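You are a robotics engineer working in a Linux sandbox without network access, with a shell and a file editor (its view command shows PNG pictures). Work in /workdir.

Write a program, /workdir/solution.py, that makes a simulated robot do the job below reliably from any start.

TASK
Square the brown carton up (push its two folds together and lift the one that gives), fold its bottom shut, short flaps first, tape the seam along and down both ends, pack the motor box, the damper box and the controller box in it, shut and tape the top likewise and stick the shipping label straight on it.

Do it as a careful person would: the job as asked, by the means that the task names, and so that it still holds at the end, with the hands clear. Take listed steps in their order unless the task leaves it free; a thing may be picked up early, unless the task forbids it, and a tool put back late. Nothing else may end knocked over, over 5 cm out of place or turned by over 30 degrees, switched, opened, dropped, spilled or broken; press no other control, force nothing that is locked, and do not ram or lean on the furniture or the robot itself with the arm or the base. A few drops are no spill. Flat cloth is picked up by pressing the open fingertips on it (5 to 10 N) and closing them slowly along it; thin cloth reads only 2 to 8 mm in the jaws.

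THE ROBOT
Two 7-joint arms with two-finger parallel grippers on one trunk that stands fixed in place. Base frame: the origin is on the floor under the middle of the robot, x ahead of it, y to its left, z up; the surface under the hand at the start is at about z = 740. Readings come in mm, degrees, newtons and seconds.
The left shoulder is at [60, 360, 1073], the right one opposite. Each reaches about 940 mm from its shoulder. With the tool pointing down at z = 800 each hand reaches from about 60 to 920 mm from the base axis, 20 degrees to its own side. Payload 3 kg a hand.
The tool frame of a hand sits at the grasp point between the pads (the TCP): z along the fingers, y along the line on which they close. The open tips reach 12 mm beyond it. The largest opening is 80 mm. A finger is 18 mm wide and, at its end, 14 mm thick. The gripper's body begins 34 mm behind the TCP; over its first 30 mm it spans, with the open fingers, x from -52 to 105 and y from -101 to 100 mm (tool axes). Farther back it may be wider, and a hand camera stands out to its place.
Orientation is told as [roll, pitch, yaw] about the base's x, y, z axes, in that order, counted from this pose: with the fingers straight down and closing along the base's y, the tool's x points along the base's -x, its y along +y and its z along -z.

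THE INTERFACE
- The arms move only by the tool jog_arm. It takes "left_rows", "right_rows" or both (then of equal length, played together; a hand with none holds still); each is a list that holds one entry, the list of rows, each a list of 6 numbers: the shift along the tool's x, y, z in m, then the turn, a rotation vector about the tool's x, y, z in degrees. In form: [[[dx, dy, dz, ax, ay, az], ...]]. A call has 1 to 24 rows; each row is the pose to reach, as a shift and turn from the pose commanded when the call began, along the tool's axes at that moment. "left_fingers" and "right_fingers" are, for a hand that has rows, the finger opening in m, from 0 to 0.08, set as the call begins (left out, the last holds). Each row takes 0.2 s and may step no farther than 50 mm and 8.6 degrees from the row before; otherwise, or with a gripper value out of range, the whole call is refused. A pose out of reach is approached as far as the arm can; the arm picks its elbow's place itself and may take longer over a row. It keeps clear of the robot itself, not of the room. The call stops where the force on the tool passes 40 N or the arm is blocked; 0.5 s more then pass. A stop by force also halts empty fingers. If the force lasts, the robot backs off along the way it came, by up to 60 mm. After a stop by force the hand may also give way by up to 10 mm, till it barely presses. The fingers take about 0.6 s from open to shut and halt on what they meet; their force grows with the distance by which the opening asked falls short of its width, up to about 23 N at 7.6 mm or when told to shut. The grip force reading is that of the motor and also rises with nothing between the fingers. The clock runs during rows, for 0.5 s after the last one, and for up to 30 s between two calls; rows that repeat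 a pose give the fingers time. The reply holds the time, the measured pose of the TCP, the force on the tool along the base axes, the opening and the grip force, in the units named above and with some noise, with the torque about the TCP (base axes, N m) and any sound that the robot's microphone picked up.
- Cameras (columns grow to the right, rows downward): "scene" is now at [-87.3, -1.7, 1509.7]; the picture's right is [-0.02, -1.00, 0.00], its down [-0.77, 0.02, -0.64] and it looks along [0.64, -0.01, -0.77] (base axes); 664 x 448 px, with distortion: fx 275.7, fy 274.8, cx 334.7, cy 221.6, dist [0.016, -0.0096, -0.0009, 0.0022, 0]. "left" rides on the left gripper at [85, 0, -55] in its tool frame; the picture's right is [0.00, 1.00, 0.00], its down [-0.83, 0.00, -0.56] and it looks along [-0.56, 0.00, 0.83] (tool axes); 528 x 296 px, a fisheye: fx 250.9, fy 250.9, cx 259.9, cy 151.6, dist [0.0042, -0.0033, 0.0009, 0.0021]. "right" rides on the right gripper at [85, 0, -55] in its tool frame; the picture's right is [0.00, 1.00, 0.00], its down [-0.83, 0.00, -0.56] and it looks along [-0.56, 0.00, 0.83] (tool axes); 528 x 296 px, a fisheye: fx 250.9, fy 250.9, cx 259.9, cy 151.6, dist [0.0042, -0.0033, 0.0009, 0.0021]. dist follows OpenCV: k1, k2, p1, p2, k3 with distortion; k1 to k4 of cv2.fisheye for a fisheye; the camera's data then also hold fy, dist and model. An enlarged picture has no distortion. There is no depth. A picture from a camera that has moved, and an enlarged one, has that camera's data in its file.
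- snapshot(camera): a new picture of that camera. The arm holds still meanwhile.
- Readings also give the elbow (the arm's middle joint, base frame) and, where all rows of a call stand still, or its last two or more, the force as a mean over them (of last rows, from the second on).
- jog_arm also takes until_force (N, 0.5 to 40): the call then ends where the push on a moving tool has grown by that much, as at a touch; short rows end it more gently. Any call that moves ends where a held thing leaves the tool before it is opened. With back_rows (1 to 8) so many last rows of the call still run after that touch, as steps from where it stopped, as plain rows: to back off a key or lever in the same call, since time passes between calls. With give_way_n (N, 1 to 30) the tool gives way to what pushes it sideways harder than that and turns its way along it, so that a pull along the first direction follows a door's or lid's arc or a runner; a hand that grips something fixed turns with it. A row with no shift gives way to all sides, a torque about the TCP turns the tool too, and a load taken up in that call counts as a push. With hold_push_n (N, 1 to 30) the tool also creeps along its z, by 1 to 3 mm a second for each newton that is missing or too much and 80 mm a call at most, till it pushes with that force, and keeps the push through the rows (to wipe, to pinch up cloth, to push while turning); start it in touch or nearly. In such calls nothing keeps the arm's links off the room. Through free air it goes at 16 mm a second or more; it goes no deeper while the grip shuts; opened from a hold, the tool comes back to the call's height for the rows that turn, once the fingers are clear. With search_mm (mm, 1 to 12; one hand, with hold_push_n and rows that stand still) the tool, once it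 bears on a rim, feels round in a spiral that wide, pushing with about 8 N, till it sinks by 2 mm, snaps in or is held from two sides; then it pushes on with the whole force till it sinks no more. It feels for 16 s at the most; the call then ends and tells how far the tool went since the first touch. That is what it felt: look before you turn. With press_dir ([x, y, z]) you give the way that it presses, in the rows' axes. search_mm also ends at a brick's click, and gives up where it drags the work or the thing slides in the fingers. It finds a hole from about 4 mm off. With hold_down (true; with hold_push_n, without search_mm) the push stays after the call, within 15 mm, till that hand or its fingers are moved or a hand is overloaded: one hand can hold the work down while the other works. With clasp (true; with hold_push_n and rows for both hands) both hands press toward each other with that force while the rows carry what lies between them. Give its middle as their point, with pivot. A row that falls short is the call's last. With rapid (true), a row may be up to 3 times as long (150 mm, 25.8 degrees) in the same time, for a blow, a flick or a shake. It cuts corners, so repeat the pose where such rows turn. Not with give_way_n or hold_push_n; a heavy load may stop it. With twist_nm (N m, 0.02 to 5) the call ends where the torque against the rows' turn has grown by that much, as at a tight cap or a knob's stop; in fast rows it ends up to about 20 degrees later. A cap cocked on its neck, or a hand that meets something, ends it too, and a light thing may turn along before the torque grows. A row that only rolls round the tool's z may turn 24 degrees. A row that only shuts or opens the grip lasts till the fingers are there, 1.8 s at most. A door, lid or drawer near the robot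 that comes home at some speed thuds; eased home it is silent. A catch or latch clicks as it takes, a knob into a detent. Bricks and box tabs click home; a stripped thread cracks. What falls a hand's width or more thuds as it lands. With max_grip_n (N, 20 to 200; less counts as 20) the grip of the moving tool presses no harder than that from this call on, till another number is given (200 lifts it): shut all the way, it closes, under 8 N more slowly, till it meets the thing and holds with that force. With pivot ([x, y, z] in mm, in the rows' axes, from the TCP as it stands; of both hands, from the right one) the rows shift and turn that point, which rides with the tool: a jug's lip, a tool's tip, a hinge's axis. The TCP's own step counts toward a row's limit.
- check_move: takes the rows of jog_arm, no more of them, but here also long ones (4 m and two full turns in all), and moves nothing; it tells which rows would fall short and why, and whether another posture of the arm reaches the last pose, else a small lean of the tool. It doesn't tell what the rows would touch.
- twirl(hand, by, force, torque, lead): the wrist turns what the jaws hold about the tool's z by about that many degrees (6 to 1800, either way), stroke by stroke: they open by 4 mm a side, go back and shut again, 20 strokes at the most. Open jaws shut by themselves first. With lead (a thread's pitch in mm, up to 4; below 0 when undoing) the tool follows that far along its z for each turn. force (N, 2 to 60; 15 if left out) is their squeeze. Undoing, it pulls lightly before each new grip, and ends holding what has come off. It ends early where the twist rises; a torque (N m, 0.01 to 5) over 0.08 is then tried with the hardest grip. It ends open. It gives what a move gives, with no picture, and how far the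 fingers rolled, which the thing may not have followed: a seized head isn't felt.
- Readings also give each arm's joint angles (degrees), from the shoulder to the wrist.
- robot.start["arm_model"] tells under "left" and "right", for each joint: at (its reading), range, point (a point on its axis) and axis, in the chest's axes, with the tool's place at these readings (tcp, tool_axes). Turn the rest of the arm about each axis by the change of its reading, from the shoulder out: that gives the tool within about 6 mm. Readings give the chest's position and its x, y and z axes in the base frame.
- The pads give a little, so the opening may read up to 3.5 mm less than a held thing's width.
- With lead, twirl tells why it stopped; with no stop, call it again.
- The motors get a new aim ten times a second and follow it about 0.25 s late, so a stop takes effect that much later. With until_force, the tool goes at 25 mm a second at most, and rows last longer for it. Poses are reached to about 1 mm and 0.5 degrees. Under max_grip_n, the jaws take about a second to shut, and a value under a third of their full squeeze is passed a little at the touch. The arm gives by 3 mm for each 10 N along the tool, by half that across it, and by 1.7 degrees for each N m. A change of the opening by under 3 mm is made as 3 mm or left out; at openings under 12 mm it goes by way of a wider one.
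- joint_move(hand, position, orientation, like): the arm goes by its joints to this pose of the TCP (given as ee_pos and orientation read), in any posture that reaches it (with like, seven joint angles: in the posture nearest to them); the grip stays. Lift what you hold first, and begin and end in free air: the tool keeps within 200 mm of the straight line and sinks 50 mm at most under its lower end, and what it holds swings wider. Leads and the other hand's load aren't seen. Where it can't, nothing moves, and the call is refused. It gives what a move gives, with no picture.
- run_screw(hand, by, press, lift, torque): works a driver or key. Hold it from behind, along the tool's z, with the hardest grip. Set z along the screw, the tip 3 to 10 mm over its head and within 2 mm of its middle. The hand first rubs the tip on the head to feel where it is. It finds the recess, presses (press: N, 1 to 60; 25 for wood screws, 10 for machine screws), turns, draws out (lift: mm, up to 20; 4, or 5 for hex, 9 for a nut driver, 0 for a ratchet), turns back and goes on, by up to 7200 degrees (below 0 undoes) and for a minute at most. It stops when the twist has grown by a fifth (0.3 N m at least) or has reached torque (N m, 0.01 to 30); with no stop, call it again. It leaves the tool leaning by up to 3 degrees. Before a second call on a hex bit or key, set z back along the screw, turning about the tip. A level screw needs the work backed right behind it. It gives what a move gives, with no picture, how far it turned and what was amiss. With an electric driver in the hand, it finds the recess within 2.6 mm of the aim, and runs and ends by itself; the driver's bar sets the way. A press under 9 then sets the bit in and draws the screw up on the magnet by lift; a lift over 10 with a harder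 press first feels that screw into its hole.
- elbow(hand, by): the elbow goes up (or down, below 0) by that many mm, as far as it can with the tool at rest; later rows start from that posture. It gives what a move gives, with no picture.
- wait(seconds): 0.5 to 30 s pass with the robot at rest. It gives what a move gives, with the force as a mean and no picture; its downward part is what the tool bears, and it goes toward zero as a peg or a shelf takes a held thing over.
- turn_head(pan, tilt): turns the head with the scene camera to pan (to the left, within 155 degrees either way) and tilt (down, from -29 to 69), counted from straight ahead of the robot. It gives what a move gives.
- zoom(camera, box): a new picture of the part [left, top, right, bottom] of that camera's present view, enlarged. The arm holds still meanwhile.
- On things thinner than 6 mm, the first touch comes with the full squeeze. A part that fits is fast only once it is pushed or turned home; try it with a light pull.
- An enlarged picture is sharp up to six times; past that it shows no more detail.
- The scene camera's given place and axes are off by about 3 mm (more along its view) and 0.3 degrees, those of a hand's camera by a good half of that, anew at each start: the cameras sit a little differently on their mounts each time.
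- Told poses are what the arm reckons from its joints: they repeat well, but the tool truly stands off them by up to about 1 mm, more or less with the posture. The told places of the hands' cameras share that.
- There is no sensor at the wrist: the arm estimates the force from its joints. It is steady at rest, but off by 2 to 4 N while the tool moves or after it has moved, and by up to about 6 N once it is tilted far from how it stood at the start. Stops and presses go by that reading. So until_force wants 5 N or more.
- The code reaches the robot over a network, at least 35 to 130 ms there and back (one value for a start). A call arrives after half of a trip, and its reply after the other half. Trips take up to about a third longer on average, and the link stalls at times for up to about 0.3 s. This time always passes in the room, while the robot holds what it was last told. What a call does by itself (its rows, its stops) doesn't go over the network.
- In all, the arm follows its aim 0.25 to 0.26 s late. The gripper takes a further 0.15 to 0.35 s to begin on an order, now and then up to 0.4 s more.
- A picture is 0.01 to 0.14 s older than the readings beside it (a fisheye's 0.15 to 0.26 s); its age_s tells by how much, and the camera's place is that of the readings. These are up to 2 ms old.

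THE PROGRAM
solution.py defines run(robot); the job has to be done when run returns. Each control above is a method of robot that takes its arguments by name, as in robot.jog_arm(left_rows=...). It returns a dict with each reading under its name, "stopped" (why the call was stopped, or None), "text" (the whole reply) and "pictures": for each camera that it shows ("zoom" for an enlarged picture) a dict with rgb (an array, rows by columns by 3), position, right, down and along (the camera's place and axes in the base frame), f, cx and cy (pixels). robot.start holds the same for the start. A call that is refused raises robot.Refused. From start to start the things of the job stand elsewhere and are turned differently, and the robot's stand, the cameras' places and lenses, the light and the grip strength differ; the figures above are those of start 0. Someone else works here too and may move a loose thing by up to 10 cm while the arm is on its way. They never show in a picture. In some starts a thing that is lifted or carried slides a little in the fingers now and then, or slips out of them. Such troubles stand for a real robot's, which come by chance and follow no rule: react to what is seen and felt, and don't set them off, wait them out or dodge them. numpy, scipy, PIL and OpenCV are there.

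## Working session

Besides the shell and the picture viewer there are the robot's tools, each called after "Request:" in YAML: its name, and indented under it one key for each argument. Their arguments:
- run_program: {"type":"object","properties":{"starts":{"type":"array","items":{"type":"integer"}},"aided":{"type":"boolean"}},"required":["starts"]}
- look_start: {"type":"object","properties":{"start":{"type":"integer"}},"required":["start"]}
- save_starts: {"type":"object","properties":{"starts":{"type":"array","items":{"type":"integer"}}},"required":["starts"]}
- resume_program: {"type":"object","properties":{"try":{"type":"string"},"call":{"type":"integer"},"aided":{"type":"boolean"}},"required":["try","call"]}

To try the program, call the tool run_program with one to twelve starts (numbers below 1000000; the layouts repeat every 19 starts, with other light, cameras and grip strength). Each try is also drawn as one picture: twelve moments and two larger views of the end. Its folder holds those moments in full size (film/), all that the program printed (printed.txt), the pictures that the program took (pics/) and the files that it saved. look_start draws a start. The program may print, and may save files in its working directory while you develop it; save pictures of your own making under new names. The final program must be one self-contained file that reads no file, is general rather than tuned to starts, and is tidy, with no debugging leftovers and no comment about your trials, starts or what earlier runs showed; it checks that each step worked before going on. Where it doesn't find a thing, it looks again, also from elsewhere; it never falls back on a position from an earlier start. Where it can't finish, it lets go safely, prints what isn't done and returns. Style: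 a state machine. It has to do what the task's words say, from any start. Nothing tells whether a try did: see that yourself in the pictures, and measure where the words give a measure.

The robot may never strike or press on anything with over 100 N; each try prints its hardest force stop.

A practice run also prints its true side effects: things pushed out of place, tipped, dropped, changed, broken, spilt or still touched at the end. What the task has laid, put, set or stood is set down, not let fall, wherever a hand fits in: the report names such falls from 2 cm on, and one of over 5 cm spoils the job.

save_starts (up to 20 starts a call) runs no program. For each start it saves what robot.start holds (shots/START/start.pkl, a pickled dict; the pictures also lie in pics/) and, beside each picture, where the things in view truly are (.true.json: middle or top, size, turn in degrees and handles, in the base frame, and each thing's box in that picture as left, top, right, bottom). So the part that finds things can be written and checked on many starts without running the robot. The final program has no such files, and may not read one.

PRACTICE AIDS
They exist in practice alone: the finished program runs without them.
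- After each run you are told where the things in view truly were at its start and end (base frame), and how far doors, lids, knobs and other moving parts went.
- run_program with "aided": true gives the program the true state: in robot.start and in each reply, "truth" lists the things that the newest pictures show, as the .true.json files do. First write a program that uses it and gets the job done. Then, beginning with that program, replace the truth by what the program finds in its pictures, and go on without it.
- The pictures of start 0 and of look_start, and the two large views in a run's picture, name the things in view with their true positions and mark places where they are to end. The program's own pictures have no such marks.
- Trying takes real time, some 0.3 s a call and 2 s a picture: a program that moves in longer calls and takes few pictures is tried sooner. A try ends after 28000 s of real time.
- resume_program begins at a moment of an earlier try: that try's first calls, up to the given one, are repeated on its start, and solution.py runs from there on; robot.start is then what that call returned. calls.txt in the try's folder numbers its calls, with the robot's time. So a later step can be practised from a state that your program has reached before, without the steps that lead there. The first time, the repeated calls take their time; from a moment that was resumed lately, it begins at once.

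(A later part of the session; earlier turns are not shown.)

```bash
cd /workdir && wc -l src/* dev/*.py && cat src/a_geometry* src/b_kinematics*
```

```text
    94 src/a_geometry.py
    60 src/b_kinematics.py
   206 src/c_things.py
   200 src/d_poses.py
   115 src/e_arms.py
   163 src/f_plans.py
   298 src/g_eyes.py
   685 src/h_job.py
    16 dev/build.py
    19 dev/cases.py
    48 dev/dry.py
    92 dev/dry2.py
     5 dev/ed.py
    57 dev/ik.py
    28 dev/kin.py
   275 dev/lib0.py
    16 dev/log.py
    24 dev/parkmap.py
   113 dev/patch.py
    18 dev/sites.py
    14 dev/t.py
    26 dev/v_scene.py
     5 dev/x_collect.py
    23 dev/x_drag.py
    15 dev/x_hold.py
    10 dev/x_lab.py
    17 dev/x_sf.py
    25 dev/x_sq.py
  2667 total
"""Square up, shut, tape, pack and label a carton with two arms.

Lengths are in mm and angles in degrees, in the base frame. A pose is a pair (position, rotation
matrix) of a hand's tool frame.
"""
import re
from collections import Counter
from dataclasses import dataclass, field, replace
from itertools import product

import cv2
import numpy as np
from scipy.optimize import least_squares
from scipy.spatial.transform import Rotation

X, Y, Z = np.eye(3)
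HANDS = ("left", "right")
SIDE = {"left": 1, "right": -1}
OTHER = {"left": "right", "right": "left"}
TABLE = 740.0


class Trouble(Exception):
    """A step did not go as it should."""


# ---------------------------------------------------------------- geometry

def sin(angle):
    return np.sin(np.radians(angle))


def cos(angle):
    return np.cos(np.radians(angle))


def wrap(angle, period=360):
    return (angle + period / 2) % period - period / 2


def unit(vector):
    return np.asarray(vector, float) / np.linalg.norm(vector)


def heading(angle):
    return np.array([cos(angle), sin(angle), 0.0])


def bearing(vector):
    return np.degrees(np.arctan2(vector[1], vector[0]))


def turn(axis, angle):
    return Rotation.from_rotvec(unit(axis) * angle, degrees=True).as_matrix()


def frame(fingers, camera):
    """Tool axes with the fingers along one direction and the camera towards the other."""
    z = unit(fingers)
    x = unit(camera - z * (camera @ z))
    return np.column_stack([x, np.cross(z, x), z])


def pitched(side, lean=0):
    """Fingers down, camera towards `side`, the hand leaning that way."""
    return frame(-Z * cos(lean) - side * sin(lean), side * cos(lean) - Z * sin(lean))


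def rolled(side, lean=0):
    """Fingers down, jaws along `side`, the hand leaning that way, camera to the right of it."""
    return frame(-Z * cos(lean) - side * sin(lean), np.cross(side, Z))


def placed(point, axes, spot):
    """The pose that puts a spot of the tool on a point."""
    return point - axes @ np.asarray(spot, float), axes


def touching(point, axes, normal):
    """The pose in which the rounded fingertips touch a surface at a point between them."""
    return placed(point + normal * (4 + 5 * abs(normal @ axes[:, 0])), axes, (0, 0, 8))


def shifted(pose, shift):
    return pose[0] + shift, pose[1]


def between(a, b, share):
    rotation = Rotation.from_matrix(a[1].T @ b[1]).as_rotvec()
    return a[0] + (b[0] - a[0]) * share, a[1] @ Rotation.from_rotvec(rotation * share).as_matrix()


def grid(xs, ys, zs):
    return np.array(list(product(xs, ys, zs)), float)


# ---------------------------------------------------------------- kinematics

SHOULDER = {"left": np.array([60.0, 360, 1073]), "right": np.array([60.0, -360, 1073])}
GOOD_RANGE = np.array([[-120, 120], [-99, 99], [-140, 140], [25, 174], [-164, 164], [-10, 179],
                       [-209, 119]])
UPPER_ARM, FOREARM, WRIST = np.array([82.5, 0, 316]), np.array([-82.5, 0, 384]), np.array([-88, 0, 207])


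def about(axis, angles):
    return Rotation.from_rotvec(np.outer(angles, axis)).as_matrix()


def postures(hand, pose):
    """Joint angles that reach a pose, with a mark each: far from the limits, elbow up."""
    mirror = np.diag([1, -SIDE[hand], 1])
    q7 = np.radians(np.arange(-208, 119, 2.0))
    flange = mirror @ pose[1] @ mirror @ about(Z, -q7)
    span = mirror @ (SHOULDER[hand] - pose[0]) + flange @ WRIST
    upper, fore = np.linalg.norm(UPPER_ARM), np.linalg.norm(FOREARM)
    bend = ((span ** 2).sum(1) - upper ** 2 - fore ** 2) / (2 * upper * fore)
    q4 = np.arccos(np.clip(bend, -1, 1)) + np.arccos(316 / upper) + np.arccos(384 / fore)
    in_forearm = -about(Y, -q4) @ UPPER_ARM - FOREARM
    in_flange = np.einsum("nji,nj->ni", flange, span)
    rise = in_forearm[:, 2] / np.hypot(in_flange[:, 0], in_flange[:, 2])
    reached = (np.abs(bend) < 1) & (np.abs(rise) < 1)
    joints, marks = [], []
    for branch in (1, -1):
        q6 = np.arctan2(-in_flange[:, 0], in_flange[:, 2]) + branch * np.arccos(np.clip(rise, -1, 1))
        tipped = np.einsum("nij,nj->ni", about(Y, q6), in_flange)
        q5 = np.arctan2(in_forearm[:, 1], in_forearm[:, 0]) - np.arctan2(tipped[:, 1], tipped[:, 0])
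        arm = flange @ about(Y, -q6) @ about(Z, -q5) @ about(Y, -q4)
        line = span / np.linalg.norm(span, axis=1, keepdims=True)
        elbow = arm @ UPPER_ARM
        swivel = np.degrees(np.arctan2((elbow * np.cross(Z, line)).sum(1),
                                       elbow[:, 2] - (elbow * line).sum(1) * line[:, 2]))
        for sign in (1, -1):
            q = np.degrees(np.column_stack([
                np.arctan2(sign * arm[:, 1, 2], sign * arm[:, 0, 2]),
                sign * np.arccos(np.clip(arm[:, 2, 2], -1, 1)),
                np.arctan2(sign * arm[:, 2, 1], -sign * arm[:, 2, 0]), q4, q5, q6, q7]))
            q[:, 4:6] = wrap(q[:, 4:6])
            margin = np.minimum(q - GOOD_RANGE[:, 0], GOOD_RANGE[:, 1] - q).min(1)
            mark = np.minimum(margin, 45) - 0.006 * (swivel - 10) ** 2 - 0.03 * np.abs(q[:, 2])
            joints.append(q[reached])
            marks.append(mark[reached])
    return np.vstack(joints), np.concatenate(marks)


def comfort(hand, *poses):
    """How easily an arm takes up the hardest of some poses; below 0 it may not."""
    return min(postures(hand, pose)[1].max(initial=-100) for pose in poses)


def best_posture(hand, pose):
    joints, marks = postures(hand, pose)
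    if not len(marks):
        raise Trouble(f"the {hand} arm cannot reach there")
    return joints[marks.argmax()]
```

```bash
cd /workdir && cat src/c_things* src/d_poses*
```

```text
# ---------------------------------------------------------------- things

@dataclass(frozen=True)
class Thing:
    """Something on the table. Its own axes are e, along its yaw, and n, to the left of that."""
    x: float
    y: float
    yaw: float

    @property
    def e(self):
        return heading(self.yaw)

    @property
    def n(self):
        return heading(self.yaw + 90)

    def at(self, along=0, across=0, up=0):
        return np.array([self.x, self.y, TABLE + up]) + along * self.e + across * self.n

    def spread(self, points):
        """Points given in the thing's own axes, in the base frame."""
        return self.at() + points @ np.array([self.e, self.n, Z])

    def part(self, along, across, *size):
        return Block(*self.at(along, across)[:2], self.yaw, *size)

    def moved(self, shift):
        return replace(self, x=self.x + shift[0], y=self.y + shift[1])

    def offset(self, other):
        return np.hypot(self.x - other.x, self.y - other.y)

    def toward(self, other, share):
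        return replace(self, x=self.x + (other.x - self.x) * share, y=self.y + (other.y - self.y) * share,
                       yaw=self.yaw + (other.yaw - self.yaw) * share)


@dataclass(frozen=True)
class Block(Thing):
    length: float
    width: float
    height: float
    base: float = 0

    def solids(self):
        return [self.spread(grid((-self.length / 2, self.length / 2), (-self.width / 2, self.width / 2),
                                 (self.base, self.base + self.height)))]

    def blocks(self):
        return [self]

    def quarter_turns(self):
        """The same block, told with its axes in each of the four directions."""
        sizes = [(self.length, self.width), (self.width, self.length)] * 2
        return [replace(self, yaw=wrap(self.yaw + 90 * turns), length=length, width=width)
                for turns, (length, width) in enumerate(sizes)]

    def points(self):
        """Points all over its footprint, on the table and at the height to which it is lifted."""
        shares = np.linspace(-0.5, 0.5, 5)
        return self.spread(grid(shares * self.length, shares * self.width, (0, 75)))

    def distance(self, points):
        """How near some points come. Heights are known well, so a gap in height counts double."""
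        local = (points - self.at()) @ np.array([self.e, self.n, Z]).T
        outside = (np.abs(local) - (self.length / 2, self.width / 2, self.base + self.height)) * (1, 1, 2)
        if self.base:
            outside[:, 2] = np.maximum(outside[:, 2], self.base - local[:, 2])
        return (np.linalg.norm(np.maximum(outside, 0), axis=1) + np.minimum(outside.max(1), 0)).min()


@dataclass(frozen=True)
class Gun(Thing):
    """The tape gun on its side; e runs from the handle to the roller."""

    def solids(self):
        """Its red parts: the handle and the hub of the roll."""
        hub = [36 * X + 10 * Y + 55 * Z + 38 * heading(angle) for angle in range(0, 360, 20)]
        return [self.spread(grid((-152, -26), (-29, -7), (12, 46))), self.spread(np.array(hub))]

    def blocks(self):
        return [self.part(-89, -18, 126, 24, 48), self.part(36, 10, 106, 106, 58),
                self.part(110, -30, 90, 66, 58)]


@dataclass(frozen=True)
class Label(Thing):
    """The shipping label on its feeder; e points to the end that stands free."""
    up: float = 75

    def solids(self):
        return [self.spread(grid((-57, 57), (-38, 38), (self.up,)))]

    def blocks(self):
        return [self.part(-26, 0, 118, 120, 75), self.part(0, 0, 114, 76, 16, 60)]


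LYING, BOTTOM_UP, ON_END, UPRIGHT = "lying", "bottom up", "on end", "upright"
LONG, SHORT, CARD, FLAP = 220.0, 150.5, 3.5, 75.0
LONG_HINGE, SHORT_HINGE = 51.3, 47.5


@dataclass(frozen=True)
class Carton(Thing):
    """The carton. Lying, x and y are the middle of the wall it lies on; else those of its outline.

    shear is the angle between its walls; the flap angles are those of the upper flaps, left,
    right, near and far, counted inward from straight up.
    """
    stance: str
    shear: float = 90
    left: float = 0
    right: float = 0
    near: float = 0
    far: float = 0
    sealed: bool = False

    @property
    def rim(self):
        """Height of the upper long flaps' hinges."""
        return 2 * LONG_HINGE + (FLAP if self.stance == BOTTOM_UP else 1)

    @property
    def outline(self):
        """Length along e and height of the carton with one end shut and the other open."""
        size = LONG + 2 * CARD, 2 * LONG_HINGE + 1 + FLAP
        return size[::-1] if self.stance == ON_END else size

    def solids(self):
        """The corners of its walls and flaps."""
        slant = heading(self.shear) * SHORT / 2
        lower = 90 if self.stance == UPRIGHT else 0
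        panels = []
        for middle, along, size, hinge, upper in (
                (slant, -X, LONG, LONG_HINGE, self.left), (-slant, X, LONG, LONG_HINGE, self.right),
                (-X * LONG / 2, -unit(slant), SHORT, SHORT_HINGE, self.near),
                (X * LONG / 2, unit(slant), SHORT, SHORT_HINGE, self.far)):
            out = np.cross(along, Z)
            middle = middle + out * CARD / 2
            panels.append(middle + grid((-.5, .5), (-.5, .5), (-1, 1)) @ [along * size, out * CARD, Z * hinge])
            for end, angle in ((Z, upper), (-Z, lower)):
                axes = [along * (size - 3), (out * cos(angle) + end * sin(angle)) * CARD,
                        (end * cos(angle) - out * sin(angle)) * FLAP]
                panels.append(middle + end * hinge + grid((-.5, .5), (-.5, .5), (0, 1)) @ axes)
        panels = np.array(panels)
        if self.stance == LYING:
            panels = (panels + slant + CARD * Y) @ [X, Z, -Y]
        elif self.stance == ON_END:
            panels = panels @ [-Z, Y, X] + (FLAP / 2 - 0.5, 0, LONG / 2 + CARD)
        else:
            panels = panels + Z * (self.rim - LONG_HINGE)
        return list(self.spread(panels))

    def points(self):
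        """Points all over its walls and flaps."""
        weights = np.array([np.kron(np.kron([a, 1 - a], [.5, .5]), [b, 1 - b])
                            for a in np.linspace(0, 1, 7) for b in (0, .5, 1)])
        return np.vstack(weights @ np.array(self.solids()))

    def blocks(self):
        corners = (np.vstack(self.solids()) - self.at()) @ np.array([self.e, self.n, Z]).T
        low, high = corners.min(0), corners.max(0)
        return [self.part(*(low + high)[:2] / 2, *(high - low)[:2], high[2])]


BOX_SIZES = {"motor box": (56, 56, 50), "damper box": (70, 45, 35), "controller box": (90, 52, 30)}


@dataclass(frozen=True)
class Bench:
    """The free part of the table: its front and left edges, and the foot of the leaflet at its back."""
    front: float
    left: float
    leaflet: Block

    def holds(self, box):
        x, y, _ = box.points().T
        return x.min() > self.front + 10 and y.min() > self.left - 895 and y.max() < self.left

    def blocks(self):
        slope = [self.leaflet.part(100 + 0.64 * (height - 54), 0, 200, self.leaflet.width, height)
                 for height in range(54, 271, 54)]
        columns = [Block(*SHOULDER[hand][:2], 0, 230, 230, 600) for hand in HANDS]
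        return slope + columns + [Block(self.front + 300, self.left + 210, 0, 600, 400, 45)]


HAND_BODY = np.vstack([
    grid((-20, 20), np.linspace(-101, 101, 9), (-34,)),
    grid((-30, 30), np.linspace(-98, 98, 9), (-70, -100)),
    grid((-52,), (-13, 13), (-45, -85)),
    [(x, y, z) for y in (-14, 14) for x, z in ((50, -58), (75, -58), (95, -45), (110, -65), (88, -80))],
    [(52 * cos(a), 52 * sin(a), z) for a in range(0, 360, 45) for z in (-110, -160, -210, -260)]])


def hand_points(pose, opening=80):
    half = opening / 2
    fingers = np.vstack([grid((-9, 9), (-half - 14, -half, half, half + 14), (12, 0)),
                         grid((-10, 10), (-half - 24, half + 24), (-20,))])
    return pose[0] + np.vstack([HAND_BODY, fingers]) @ pose[1].T


def clearance(points, things):
    return min((block.distance(points) for thing in things for block in thing.blocks()), default=999)


# ---------------------------------------------------------------- where the hands go

def pressing_pose(carton, spot, camera, up=0):
    """Shut fingertips on the flat carton, to slide it."""
    return placed(carton.at(*spot, 10.5 + spot[0] / 60 + up), pitched(heading(carton.yaw + camera)), (0, 0, 12))


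RAKE = 20


def raking_pose(box, lean, aside, gap=0, back=0):
    """Fingertips behind a box, to push it along its e; the hand leans over it."""
    point = box.at(-box.length / 2 - gap, aside, box.height)
    return placed(point, pitched(-box.e, -lean), (-9, 0, back - 6 + lean / 9))


def backing_pose(carton, shear, back=0, up=0):
    """The left fingertips behind the lying carton's left fold, leaning away as the wall comes up."""
    lean = np.interp(shear, (32, 60), (0, 22))
    point = carton.at(-LONG / 2 - 1 - back, 0, 2 + up + 18 * sin(lean))
    return placed(point, pitched(-carton.e, lean), (-9, 0, 12))


def raising_pose(carton, shear, push=0, up=0):
    """One right finger behind the right fold and, once that is up, the other on the upper wall."""
    depth = np.interp(shear, (2, 15, 30, 60, 78, 100, 135), (-3.7, -3, 1, 7.5, 12.5, 13.5, 15))
    along = LONG / 2 + SHORT * cos(shear) + CARD * sin(shear) + depth * max(-0.18, -cos(shear) / sin(shear))
    height = CARD + SHORT * sin(shear) - CARD * cos(shear) - depth
    return placed(carton.at(along - push, 0, height + up), rolled(carton.e, 10), (0, -40, 12))


def lifting_pose(carton, back=0):
    """The left jaws round the upper flap on the near side of the lying carton."""
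    point = carton.at(SHORT * cos(carton.shear), -107, 1.5 * CARD + SHORT * sin(carton.shear))
    return placed(point, frame(heading(carton.yaw + 75), -carton.e), (0, 0, back))


def tipping_way(carton, shift, swing, site):
    """The left hand's way with the lying carton: up, tipped while it shifts and swings, and down on a site."""
    point, axes = lifting_pose(carton)
    middle = carton.at(SHORT / 2 * cos(carton.shear), 0, CARD + SHORT / 2 * sin(carton.shear))
    start, end = Thing(*middle[:2], carton.yaw), Thing(*(middle[:2] + shift), carton.yaw + swing)
    keys = ([(start, 110, 0)] + [(start.toward(end, pitch / 65), 168, pitch) for pitch in (15, 40, 65)]
            + [(end, 145, 90), (site, 140, 90), (site, LONG_HINGE + FLAP, 90)])
    return [placed(place.at(up=height), turn(place.e, -pitch) @ turn(Z, place.yaw - carton.yaw) @ axes,
                   axes.T @ (middle - point)) for place, height, pitch in keys]


def pinching_pose(carton, back=0):
    """The left jaws round the left long flap, from above."""
    flap = Z * cos(carton.left) - carton.n * sin(carton.left)
    axes = frame(carton.e * sin(15) - flap * cos(15), -carton.e)
    return placed(carton.at(-10, 77, carton.rim) + 56 * flap, axes, (0, 0, back))


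def short_flap_pose(carton, hand, angle, radius, lean=15, gap=0):
    """A hand's inner finger on the outside of its short flap."""
    out = -SIDE[hand] * carton.e
    point = (carton.at(up=carton.rim - 4) + out * LONG / 2 + radius * (Z * cos(angle) - out * sin(angle))
             + (7.75 + gap) * (out * cos(angle) + Z * sin(angle)))
    return placed(point, rolled(out, lean), (0, 47, 6))


def long_flap_pose(carton, hand, angle, radius=None):
    """A hand's fingertips on the outside of its long flap."""
    out = SIDE[hand] * carton.n
    radius = radius or np.interp(angle, (35, 50, 70, 86), (58, 52, 42, 38))
    normal = out * cos(angle) + Z * sin(angle)
    point = carton.at(up=carton.rim) + 77 * out + radius * (Z * cos(angle) - out * sin(angle))
    return touching(point + normal * CARD / 2, pitched(out, np.interp(angle, (-60, 0), (50, 35))), normal)


def spreading_pose(carton, hand, angle, radius, gap=0):
    """A hand's fingertips on the inside of its long flap, which stands out by `angle`."""
    out = SIDE[hand] * carton.n
    normal = Z * sin(angle) - out * cos(angle)
    point = carton.at(up=carton.rim) + 75 * out + radius * (Z * cos(angle) + out * sin(angle))
    return touching(point + gap * normal, pitched(out, 22), normal)


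def seam_holding_pose(carton, up):
    """The left fingertips on both long flaps near the close end of the seam."""
    axes = pitched(heading(carton.yaw + 140), 35)
    return placed(carton.at(-65, 0, carton.rim + up), axes, (7.3, 0, 11.3))


def side_holding_pose(carton, up, out=0):
    """The left fingertips on the carton's left edge, clear of the tape."""
    return placed(carton.at(30, 64 + out, carton.rim + up), pitched(carton.n, 35), (7.3, 0, 11.3))


ROLLER = np.array([-174.5, -32, 0])


def gun_grip(gun):
    """The jaws on the handle, close to the roll: held farther back, the gun would tip."""
    return gun.at(-33, -18, 29), pitched(-gun.e)


def taping_pose(carton, along, up, tilt=0, longer=0):
    """The right hand with the gun's roller at a place in the plane of the seam."""
    axes = frame(carton.n, Z * cos(tilt) - carton.e * sin(tilt))
    return placed(carton.at(along, 0, carton.rim + up), axes, ROLLER - longer * X)


def clasping_pose(carton, hand, roll, lift, gap):
    """A hand's fingertips on its side wall, the carton rolled away from the robot by `roll`."""
    length, height = carton.outline
    along, up = (-3, 25) if carton.stance == ON_END else (-30, 40)
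    out, rolling = SIDE[hand] * carton.n, turn(carton.n, roll)
    middle = carton.at(up=(height * cos(roll) + length * sin(roll)) / 2 + lift)
    point = middle + rolling @ (along * carton.e + up * Z) + out * (SHORT / 2 + CARD + gap)
    camera = rolling @ -carton.e
    return touching(point, turn(np.cross(out, camera), roll / 8) @ frame(-out, camera), out)


def box_grips(box, lean=0, along=0, dip=10):
    """The ways to take a box across its width, camera up; each with the box as seen that way."""
    return [(box_grip(turned, lean, along, dip), turned) for turned in box.quarter_turns() if turned.width == box.width]


def box_grip(box, lean=0, along=0, dip=10):
    return box.at(along, 0, box.base + box.height - dip), pitched(box.e, -lean)


@dataclass(frozen=True)
class Berth:
    """Where a box goes in the carton, and the hold on it that keeps the hand off the walls."""
    across: float
    base: float
    sidestep: float
    hold: tuple


BERTHS = {"motor box": Berth(-42, 5, 0, (30, -8, 7)),
          "damper box": Berth(24, 7, 8, (18, 25, 4)),
          "controller box": Berth(-25, 55, 0, (20, -5, 7))}


def packed_box(carton, name):
    berth = BERTHS[name]
    return Block(*carton.at(0, berth.across)[:2], carton.yaw - 90, *BOX_SIZES[name], berth.base)


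def packing_way(name, box, carton):
    """The right hand's way with a box: up, and round to over the carton."""
    hold = BERTHS[name].hold
    grip, goal = box_grip(box, *hold), box_grip(packed_box(carton, name), *hold)
    height = carton.at(up=carton.rim + FLAP + 16 + box.height)[2]
    lifted = shifted(grip, Z * (height - grip[0][2]))
    return [lifted] + swinging("right", lifted, (np.array([carton.x, carton.y, height]), goal[1]), grip)


def stuck_label(carton):
    return Label(*carton.at(0, 35)[:2], carton.yaw, carton.rim + 1.7)


@dataclass(frozen=True)
class Pinch:
    """How the right hand takes the label: its pitch, its camera's side and its slew in the label's plane."""
    pitch: float
    side: int
    slew: float


def peeling_pose(label, pinch, out, up):
    """The jaws above and below the label's free end."""
    axes = frame(-label.e * cos(pinch.pitch) - Z * sin(pinch.pitch), pinch.side * label.n)
    return label.at(out, 0, label.up + up), axes @ turn(Y, -pinch.side * pinch.slew)


def laying_pose(label, pinch, out, up):
    """The jaws that hold the label by one end, `out` from where its other end is to lie."""
    return peeling_pose(label, replace(pinch, pitch=55), out - 57, up)


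def dabbing_pose(label, along, across, up):
    """The left fingertips on the label, leaning away from the right hand."""
    return touching(label.at(along, across, label.up + up), pitched(heading(label.yaw + 135), 37), Z)


def viewing_pose(point, distance, azimuth):
    """A hand with its camera looking down at a point from one side."""
    side = heading(azimuth)
    return placed(point + distance * (side * cos(57) + Z * sin(57)), pitched(side, 8), (85, 0, -55))


def swinging(hand, start, end, taken):
    """Poses from one to the other, turning the way round that the wrist can since it took up a pose."""
    def wrist_yaw(pose):
        joints, marks = postures(hand, pose)
        return bearing(pose[0] - SHOULDER[hand]) + SIDE[hand] * (joints[marks.argmax(), 6] if len(marks) else 0)

    rough = wrist_yaw(end) - wrist_yaw(taken)
    angle = rough + wrap(bearing(end[1][:, 0]) - bearing(start[1][:, 0]) - rough)
    unturned = end[0], turn(Z, -angle) @ end[1]
    steps = [(between(start, unturned, share), share) for share in (0.25, 0.5, 0.75, 1)]
    return [(point, turn(Z, angle * share) @ axes) for (point, axes), share in steps]
```

```bash
cd /workdir && cat src/e_arms* src/f_plans*
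```

```text
# ---------------------------------------------------------------- moving

GIVE = 0.3
WARY = {"until_force": 14}
FINGERS_DOWN = np.diag([-1.0, 1, -1])
REST = {"left": (np.array([390.0, 600, 1120]), pitched(heading(150))),
        "right": (np.array([430.0, -500, 1120]), pitched(heading(-135)))}


class Slip(Trouble):
    """What a hand held has left it."""


class Arms:
    """Both arms, moved by poses in the base frame."""

    def __init__(self, robot):
        self.robot = robot
        self.reading = robot.start
        self.aim = {hand: self.pose(hand) for hand in HANDS}
        self.heard = Counter()

    def pose(self, hand):
        axes = Rotation.from_euler("xyz", self.reading[f"{hand}_orientation"], degrees=True).as_matrix()
        return np.array(self.reading[f"{hand}_ee_pos"], float), axes @ FINGERS_DOWN

    def force(self, hand):
        return np.array(self.reading[f"{hand}_wrist_force"], float)

    def width(self, hand):
        return self.reading[f"{hand}_grip_width"]

    def settle(self, reply, aims):
        """Take in a move's reply; raise if the move did not get through."""
        self.reading = reply
        self.aim.update(aims)
        for sounds in re.findall("heard: (.*)", reply["text"]):
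            self.heard.update(re.findall(r"\w+", sounds))
        astray = "out of reach" in reply["text"] and any(
            np.linalg.norm(self.pose(hand)[0] - aim[0]) > 8 for hand, aim in aims.items())
        if reply["stopped"] or astray:
            self.aim.update({hand: self.pose(hand) for hand in aims})
            reason = reply["stopped"] or "a pose was out of reach"
            raise Slip(reason) if "left the tool" in reason else Trouble(reason)

    def glide(self, step=40, swing=7, grip=None, mode=(), **ways):
        """Take one hand, or both in step, through poses: at most `step` and `swing` a row."""
        paths = {hand: [self.aim[hand]] for hand in ways}
        for goals in zip(*ways.values()):
            legs = [(hand, paths[hand][-1], goal) for hand, goal in zip(ways, goals)]
            rows = int(np.ceil(max(max(1, np.linalg.norm(b[0] - a[0]) / step,
                                       np.degrees(Rotation.from_matrix(a[1].T @ b[1]).magnitude()) / swing)
                                   for _, a, b in legs)))
            for hand, a, b in legs:
                paths[hand] += [between(a, b, (row + 1) / rows) for row in range(rows)]
        for first in range(1, len(paths[next(iter(ways))]), 24):
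            call, aims = dict(mode), {}
            for hand, path in paths.items():
                (origin, axes), poses = self.aim[hand], path[first:first + 24]
                call[f"{hand}_rows"] = [[
                    (axes.T @ (point - origin) / 1000).tolist()
                    + Rotation.from_matrix(axes.T @ turned).as_rotvec(degrees=True).tolist()
                    for point, turned in poses]]
                if grip is not None and first == 1:
                    call[f"{hand}_fingers"] = float(grip) / 1000
                aims[hand] = poses[-1]
            self.settle(self.robot.jog_arm(**call), aims)

    def move(self, hand, *poses, **how):
        self.glide(**{hand: poses}, **how)

    def press(self, hand, force, *poses, **how):
        """Go through poses, creeping along the fingers so as to press with a force."""
        self.move(hand, *poses, mode={"hold_push_n": force}, **how)
        point, axes = self.aim[hand]
        creep = (self.pose(hand)[0] - point - GIVE * self.force(hand)) @ axes[:, 2]
        self.aim[hand] = point + creep * axes[:, 2], axes

    def bear_down(self, hand, force):
        """Let a level hand rise or sink till it bears down with a force; tell how far it rose."""
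        point, axes = self.aim[hand]
        self.move(hand, *[self.aim[hand]] * 8, mode={"hold_push_n": force, "press_dir": (axes.T @ -Z).tolist()})
        rise = (self.pose(hand)[0] - point - GIVE / 2 * self.force(hand))[2]
        self.aim[hand] = point + rise * Z, axes
        return rise

    def move_both(self, pose_of, thing, *keys, **how):
        """Both hands through the poses that pose_of(thing, hand, *key) gives."""
        self.glide(**{hand: [pose_of(thing, hand, *key) for key in keys] for hand in HANDS}, **how)

    def shift(self, hand, *shifts, **how):
        self.move(hand, *[shifted(self.aim[hand], shift) for shift in shifts], **how)

    def grip(self, hand, opening):
        self.move(hand, *[self.aim[hand]] * 3, grip=opening)
        return self.width(hand)

    def travel(self, hand, poses, then=None):
        """Go through free air to the first of some poses that has a way, in the posture for the pose to come."""
        for pose in poses:
            angles = Rotation.from_matrix(pose[1] @ FINGERS_DOWN).as_euler("xyz", degrees=True)
            try:
                reply = self.robot.joint_move(hand=hand, position=pose[0].tolist(), orientation=angles.tolist(),
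                                              like=best_posture(hand, then or pose).tolist())
            except self.robot.Refused:
                continue
            return self.settle(reply, {hand: pose})
        raise Trouble(f"the {hand} arm finds no way there")

    def rest(self, *hands):
        for hand in hands:
            if np.linalg.norm(self.aim[hand][0] - REST[hand][0]) > 1:
                self.travel(hand, [REST[hand]])


# ---------------------------------------------------------------- choosing places

@dataclass
class Plan:
    """The telling poses of a piece of work, and the shapes that the carton takes in it."""
    moves: list
    shapes: list = field(default_factory=list)
    opening: float = 80
    margin: float = 25

    def points(self):
        return np.vstack([hand_points(pose, self.opening) for _, pose in self.moves]
                         + [shape.points() for shape in self.shapes])

    def rating(self, things, to_beat=-np.inf):
        """Above 0 the work can be done; at 40 the joints are at ease and the margin is kept."""
        rating = 40 * min(1, clearance(self.points(), things) / self.margin)
        for hand, pose in self.moves:
            if rating <= to_beat:
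                break
            rating = min(rating, comfort(hand, pose))
        return rating


def choose(options, plan_of, things, cost=lambda option: 0):
    """The option whose rating less its cost is highest, and that rating."""
    best, best_rating, best_score = None, -np.inf, -np.inf
    for option in sorted(options, key=cost):
        if 40 - cost(option) <= best_score:
            break
        rating = plan_of(option).rating(things, best_score + cost(option))
        if rating - cost(option) > best_score:
            best, best_rating, best_score = option, rating, rating - cost(option)
    return best, best_rating


def squaring_plan(carton):
    square = replace(carton, shear=85)
    moves = ([("right", raising_pose(carton, shear, push)) for shear, push in ((2, -14), (45, 0), (135, 0))]
             + [("left", backing_pose(carton, shear, 10)) for shear in (2, 90)]
             + [("left", lifting_pose(square, back)) for back in (0, 50)])
    return Plan(moves, [replace(carton, shear=shear) for shear in (2, 90, 115, 138)])


def folding_plan(site):
    cartons = replace(site, stance=BOTTOM_UP), replace(site, stance=UPRIGHT)
    moves = [(hand, short_flap_pose(carton, hand, *key))
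             for carton in cartons for hand in HANDS for key in ((0, 100, 15, 20), (100, 52, 25))]
    return Plan(moves + [("left", pinching_pose(carton, 50)) for carton in cartons], list(cartons))


def rolled_site(site, stance):
    return replace(site, stance=stance, yaw=min(site.yaw, 8))


def packing_carton(site):
    return replace(rolled_site(site, UPRIGHT), left=-40, right=-40)


def working_plan(site):
    """Taping, turning over and packing, which all happen at one place."""
    first, second = replace(site, stance=BOTTOM_UP), replace(site, stance=UPRIGHT)
    on_end, opened = rolled_site(site, ON_END), replace(rolled_site(site, UPRIGHT), left=-80, right=-80)
    moves = []
    for carton in (second, first):
        moves += [("right", taping_pose(carton, *key)) for key in
                  ((-160, -40, 45), (-120, 8, 50), (150, 35), (135, -50))]
        moves += [("left", pose) for pose in
                  (seam_holding_pose(carton, 0), side_holding_pose(carton, 0), pinching_pose(carton, 50))]
    for hand in HANDS:
        moves += [(hand, clasping_pose(carton, hand, roll, *key)) for key in ((0, 10), (20, 50))
                  for carton, roll in ((first, 0), (rolled_site(site, BOTTOM_UP), 90), (on_end, 0), (on_end, 90))]
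        moves += [(hand, long_flap_pose(first, hand, 86)), (hand, long_flap_pose(opened, hand, -62)),
                  (hand, spreading_pose(opened, hand, 80, 55))]
    moves += [("left", pinching_pose(replace(first, yaw=-45), 50))]
    return Plan(moves, [opened, on_end] + [replace(first, yaw=yaw) for yaw in (site.yaw, -10, -35, -60)])


def choose_sites(carton, bench, things):
    """Where to square the carton, where to tape it, and how to turn it for its short flaps."""
    options = [Carton(x, y, yaw, BOTTOM_UP) for x in np.arange(bench.front + 145, 680, 20)
               for y in range(-280, -60, 20) for yaw in (5, 10, 15, 20, 25)]
    taping, taping_rating = choose(options, working_plan, things, lambda site: 0.02 * (site.y + 280))
    folding, folding_rating = choose([replace(taping, yaw=yaw) for yaw in (-35, -45, -55, -65, -75)],
                                     folding_plan, things, lambda site: -0.1 * site.yaw)
    options = [replace(carton, x=x, y=y, yaw=yaw) for x in np.arange(bench.front + 100, 680, 20)
               for y in range(-320, 20, 20) for yaw in (-105, -95, -85, -75)]
    squaring, squaring_rating = choose(
        options + [carton], squaring_plan, things,
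        lambda site: 0.02 * (site.y + 320) + 0.02 * site.offset(carton) + 0.2 * abs(site.yaw - carton.yaw)
        + 8 * (site is not carton))
    if min(taping_rating, folding_rating, squaring_rating) < -5:
        raise Trouble("there is no room to work on the table")
    return squaring, folding, taping


def choose_pressing(hand, way, things, spots):
    """Where on the flat carton a hand best presses to slide it, and how it is turned; and a rating."""
    def plan(option):
        return Plan([(hand, pressing_pose(carton, *option)) for carton in way], opening=0, margin=20)

    return choose(list(product(spots, range(0, 360, 30))), plan, things, lambda option: 5 * spots.index(option[0]))


def choose_tipping(carton, site, things):
    def plan(option):
        return Plan([("left", pose) for pose in tipping_way(carton, *option, site)[1:5]], opening=0, margin=40)

    options = product(product((0, -40, -80), (0, 30, 60)), (0, 20, 40))
    option, _ = choose(options, plan, things, lambda option: 0.1 * np.hypot(*option[0]) + 0.1 * option[1])
    return tipping_way(carton, *option, site)


def taking_plan(hand, pose, box):
    return Plan([(hand, shifted(pose, lift * Z)) for lift in (0, 45, 90)], opening=jaw_opening(box), margin=12)


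def jaw_opening(box):
    return min(80, box.width + 22)


def packing_grip(name, box, carton, things):
    """The right hand's best hold on a box that is to be packed: the box turned to suit, and a rating."""
    def plan(grip):
        pose, turned = grip
        poses = [pose, shifted(pose, 95 * Z)] + packing_way(name, turned, carton)[:4]
        return Plan([("right", pose) for pose in poses], opening=jaw_opening(box), margin=12)

    (_, turned), rating = choose(box_grips(box, *BERTHS[name].hold), plan, things + [carton])
    return turned, rating


def choose_raking(box, bench, things):
    """The shortest push after which the jaws get at a box: the hand, its hold, the box before and after."""
    def jaw_room(goal):
        grips = [pose for pose, _ in box_grips(replace(box, x=goal.x, y=goal.y))]
        return max(clearance(hand_points(pose, jaw_opening(box)), things) for pose in grips)

    pushes = [(start, start.moved(way * start.e)) for way in range(30, 160, 15) for start in box.quarter_turns()]
    pushes = [(start, goal) for start, goal in pushes if bench.holds(goal)
              and all(clearance(start.toward(goal, share).points(), things) > 8 * share for share in (0.3, 0.6, 1))]
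    for start, goal in sorted(pushes, key=lambda push: -min(12, jaw_room(push[1]))):
        def plan(option):
            hand, hold = option
            poses = raking_pose(start, *hold, 4, 60), raking_pose(start, *hold, 4), raking_pose(goal, *hold)
            return Plan([(hand, pose) for pose in poses], opening=RAKE, margin=10)

        options = product(HANDS, product((0, 15, 30, 42), (0, 18, -18)))
        option, rating = choose(options, plan, things, lambda option: 0.1 * option[1][0] + 0.4 * abs(option[1][1]))
        if rating > 12:
            return *option, start, goal
    raise Trouble("a box is hemmed in")


def choose_pinch(label, things):
    def plan(pinch):
        keys = (48, 4), (90, 20), (48, 150)
        return Plan([("right", peeling_pose(label, pinch, *key)) for key in keys], opening=30, margin=15)

    options = [Pinch(pitch, *way) for pitch in (45, 52, 60) for way in ((1, 0), (-1, 0), (-1, 30))]
    return choose(options, plan, things, lambda pinch: 0.8 * (pinch.pitch - 45) + 0.5 * pinch.slew)[0]
```

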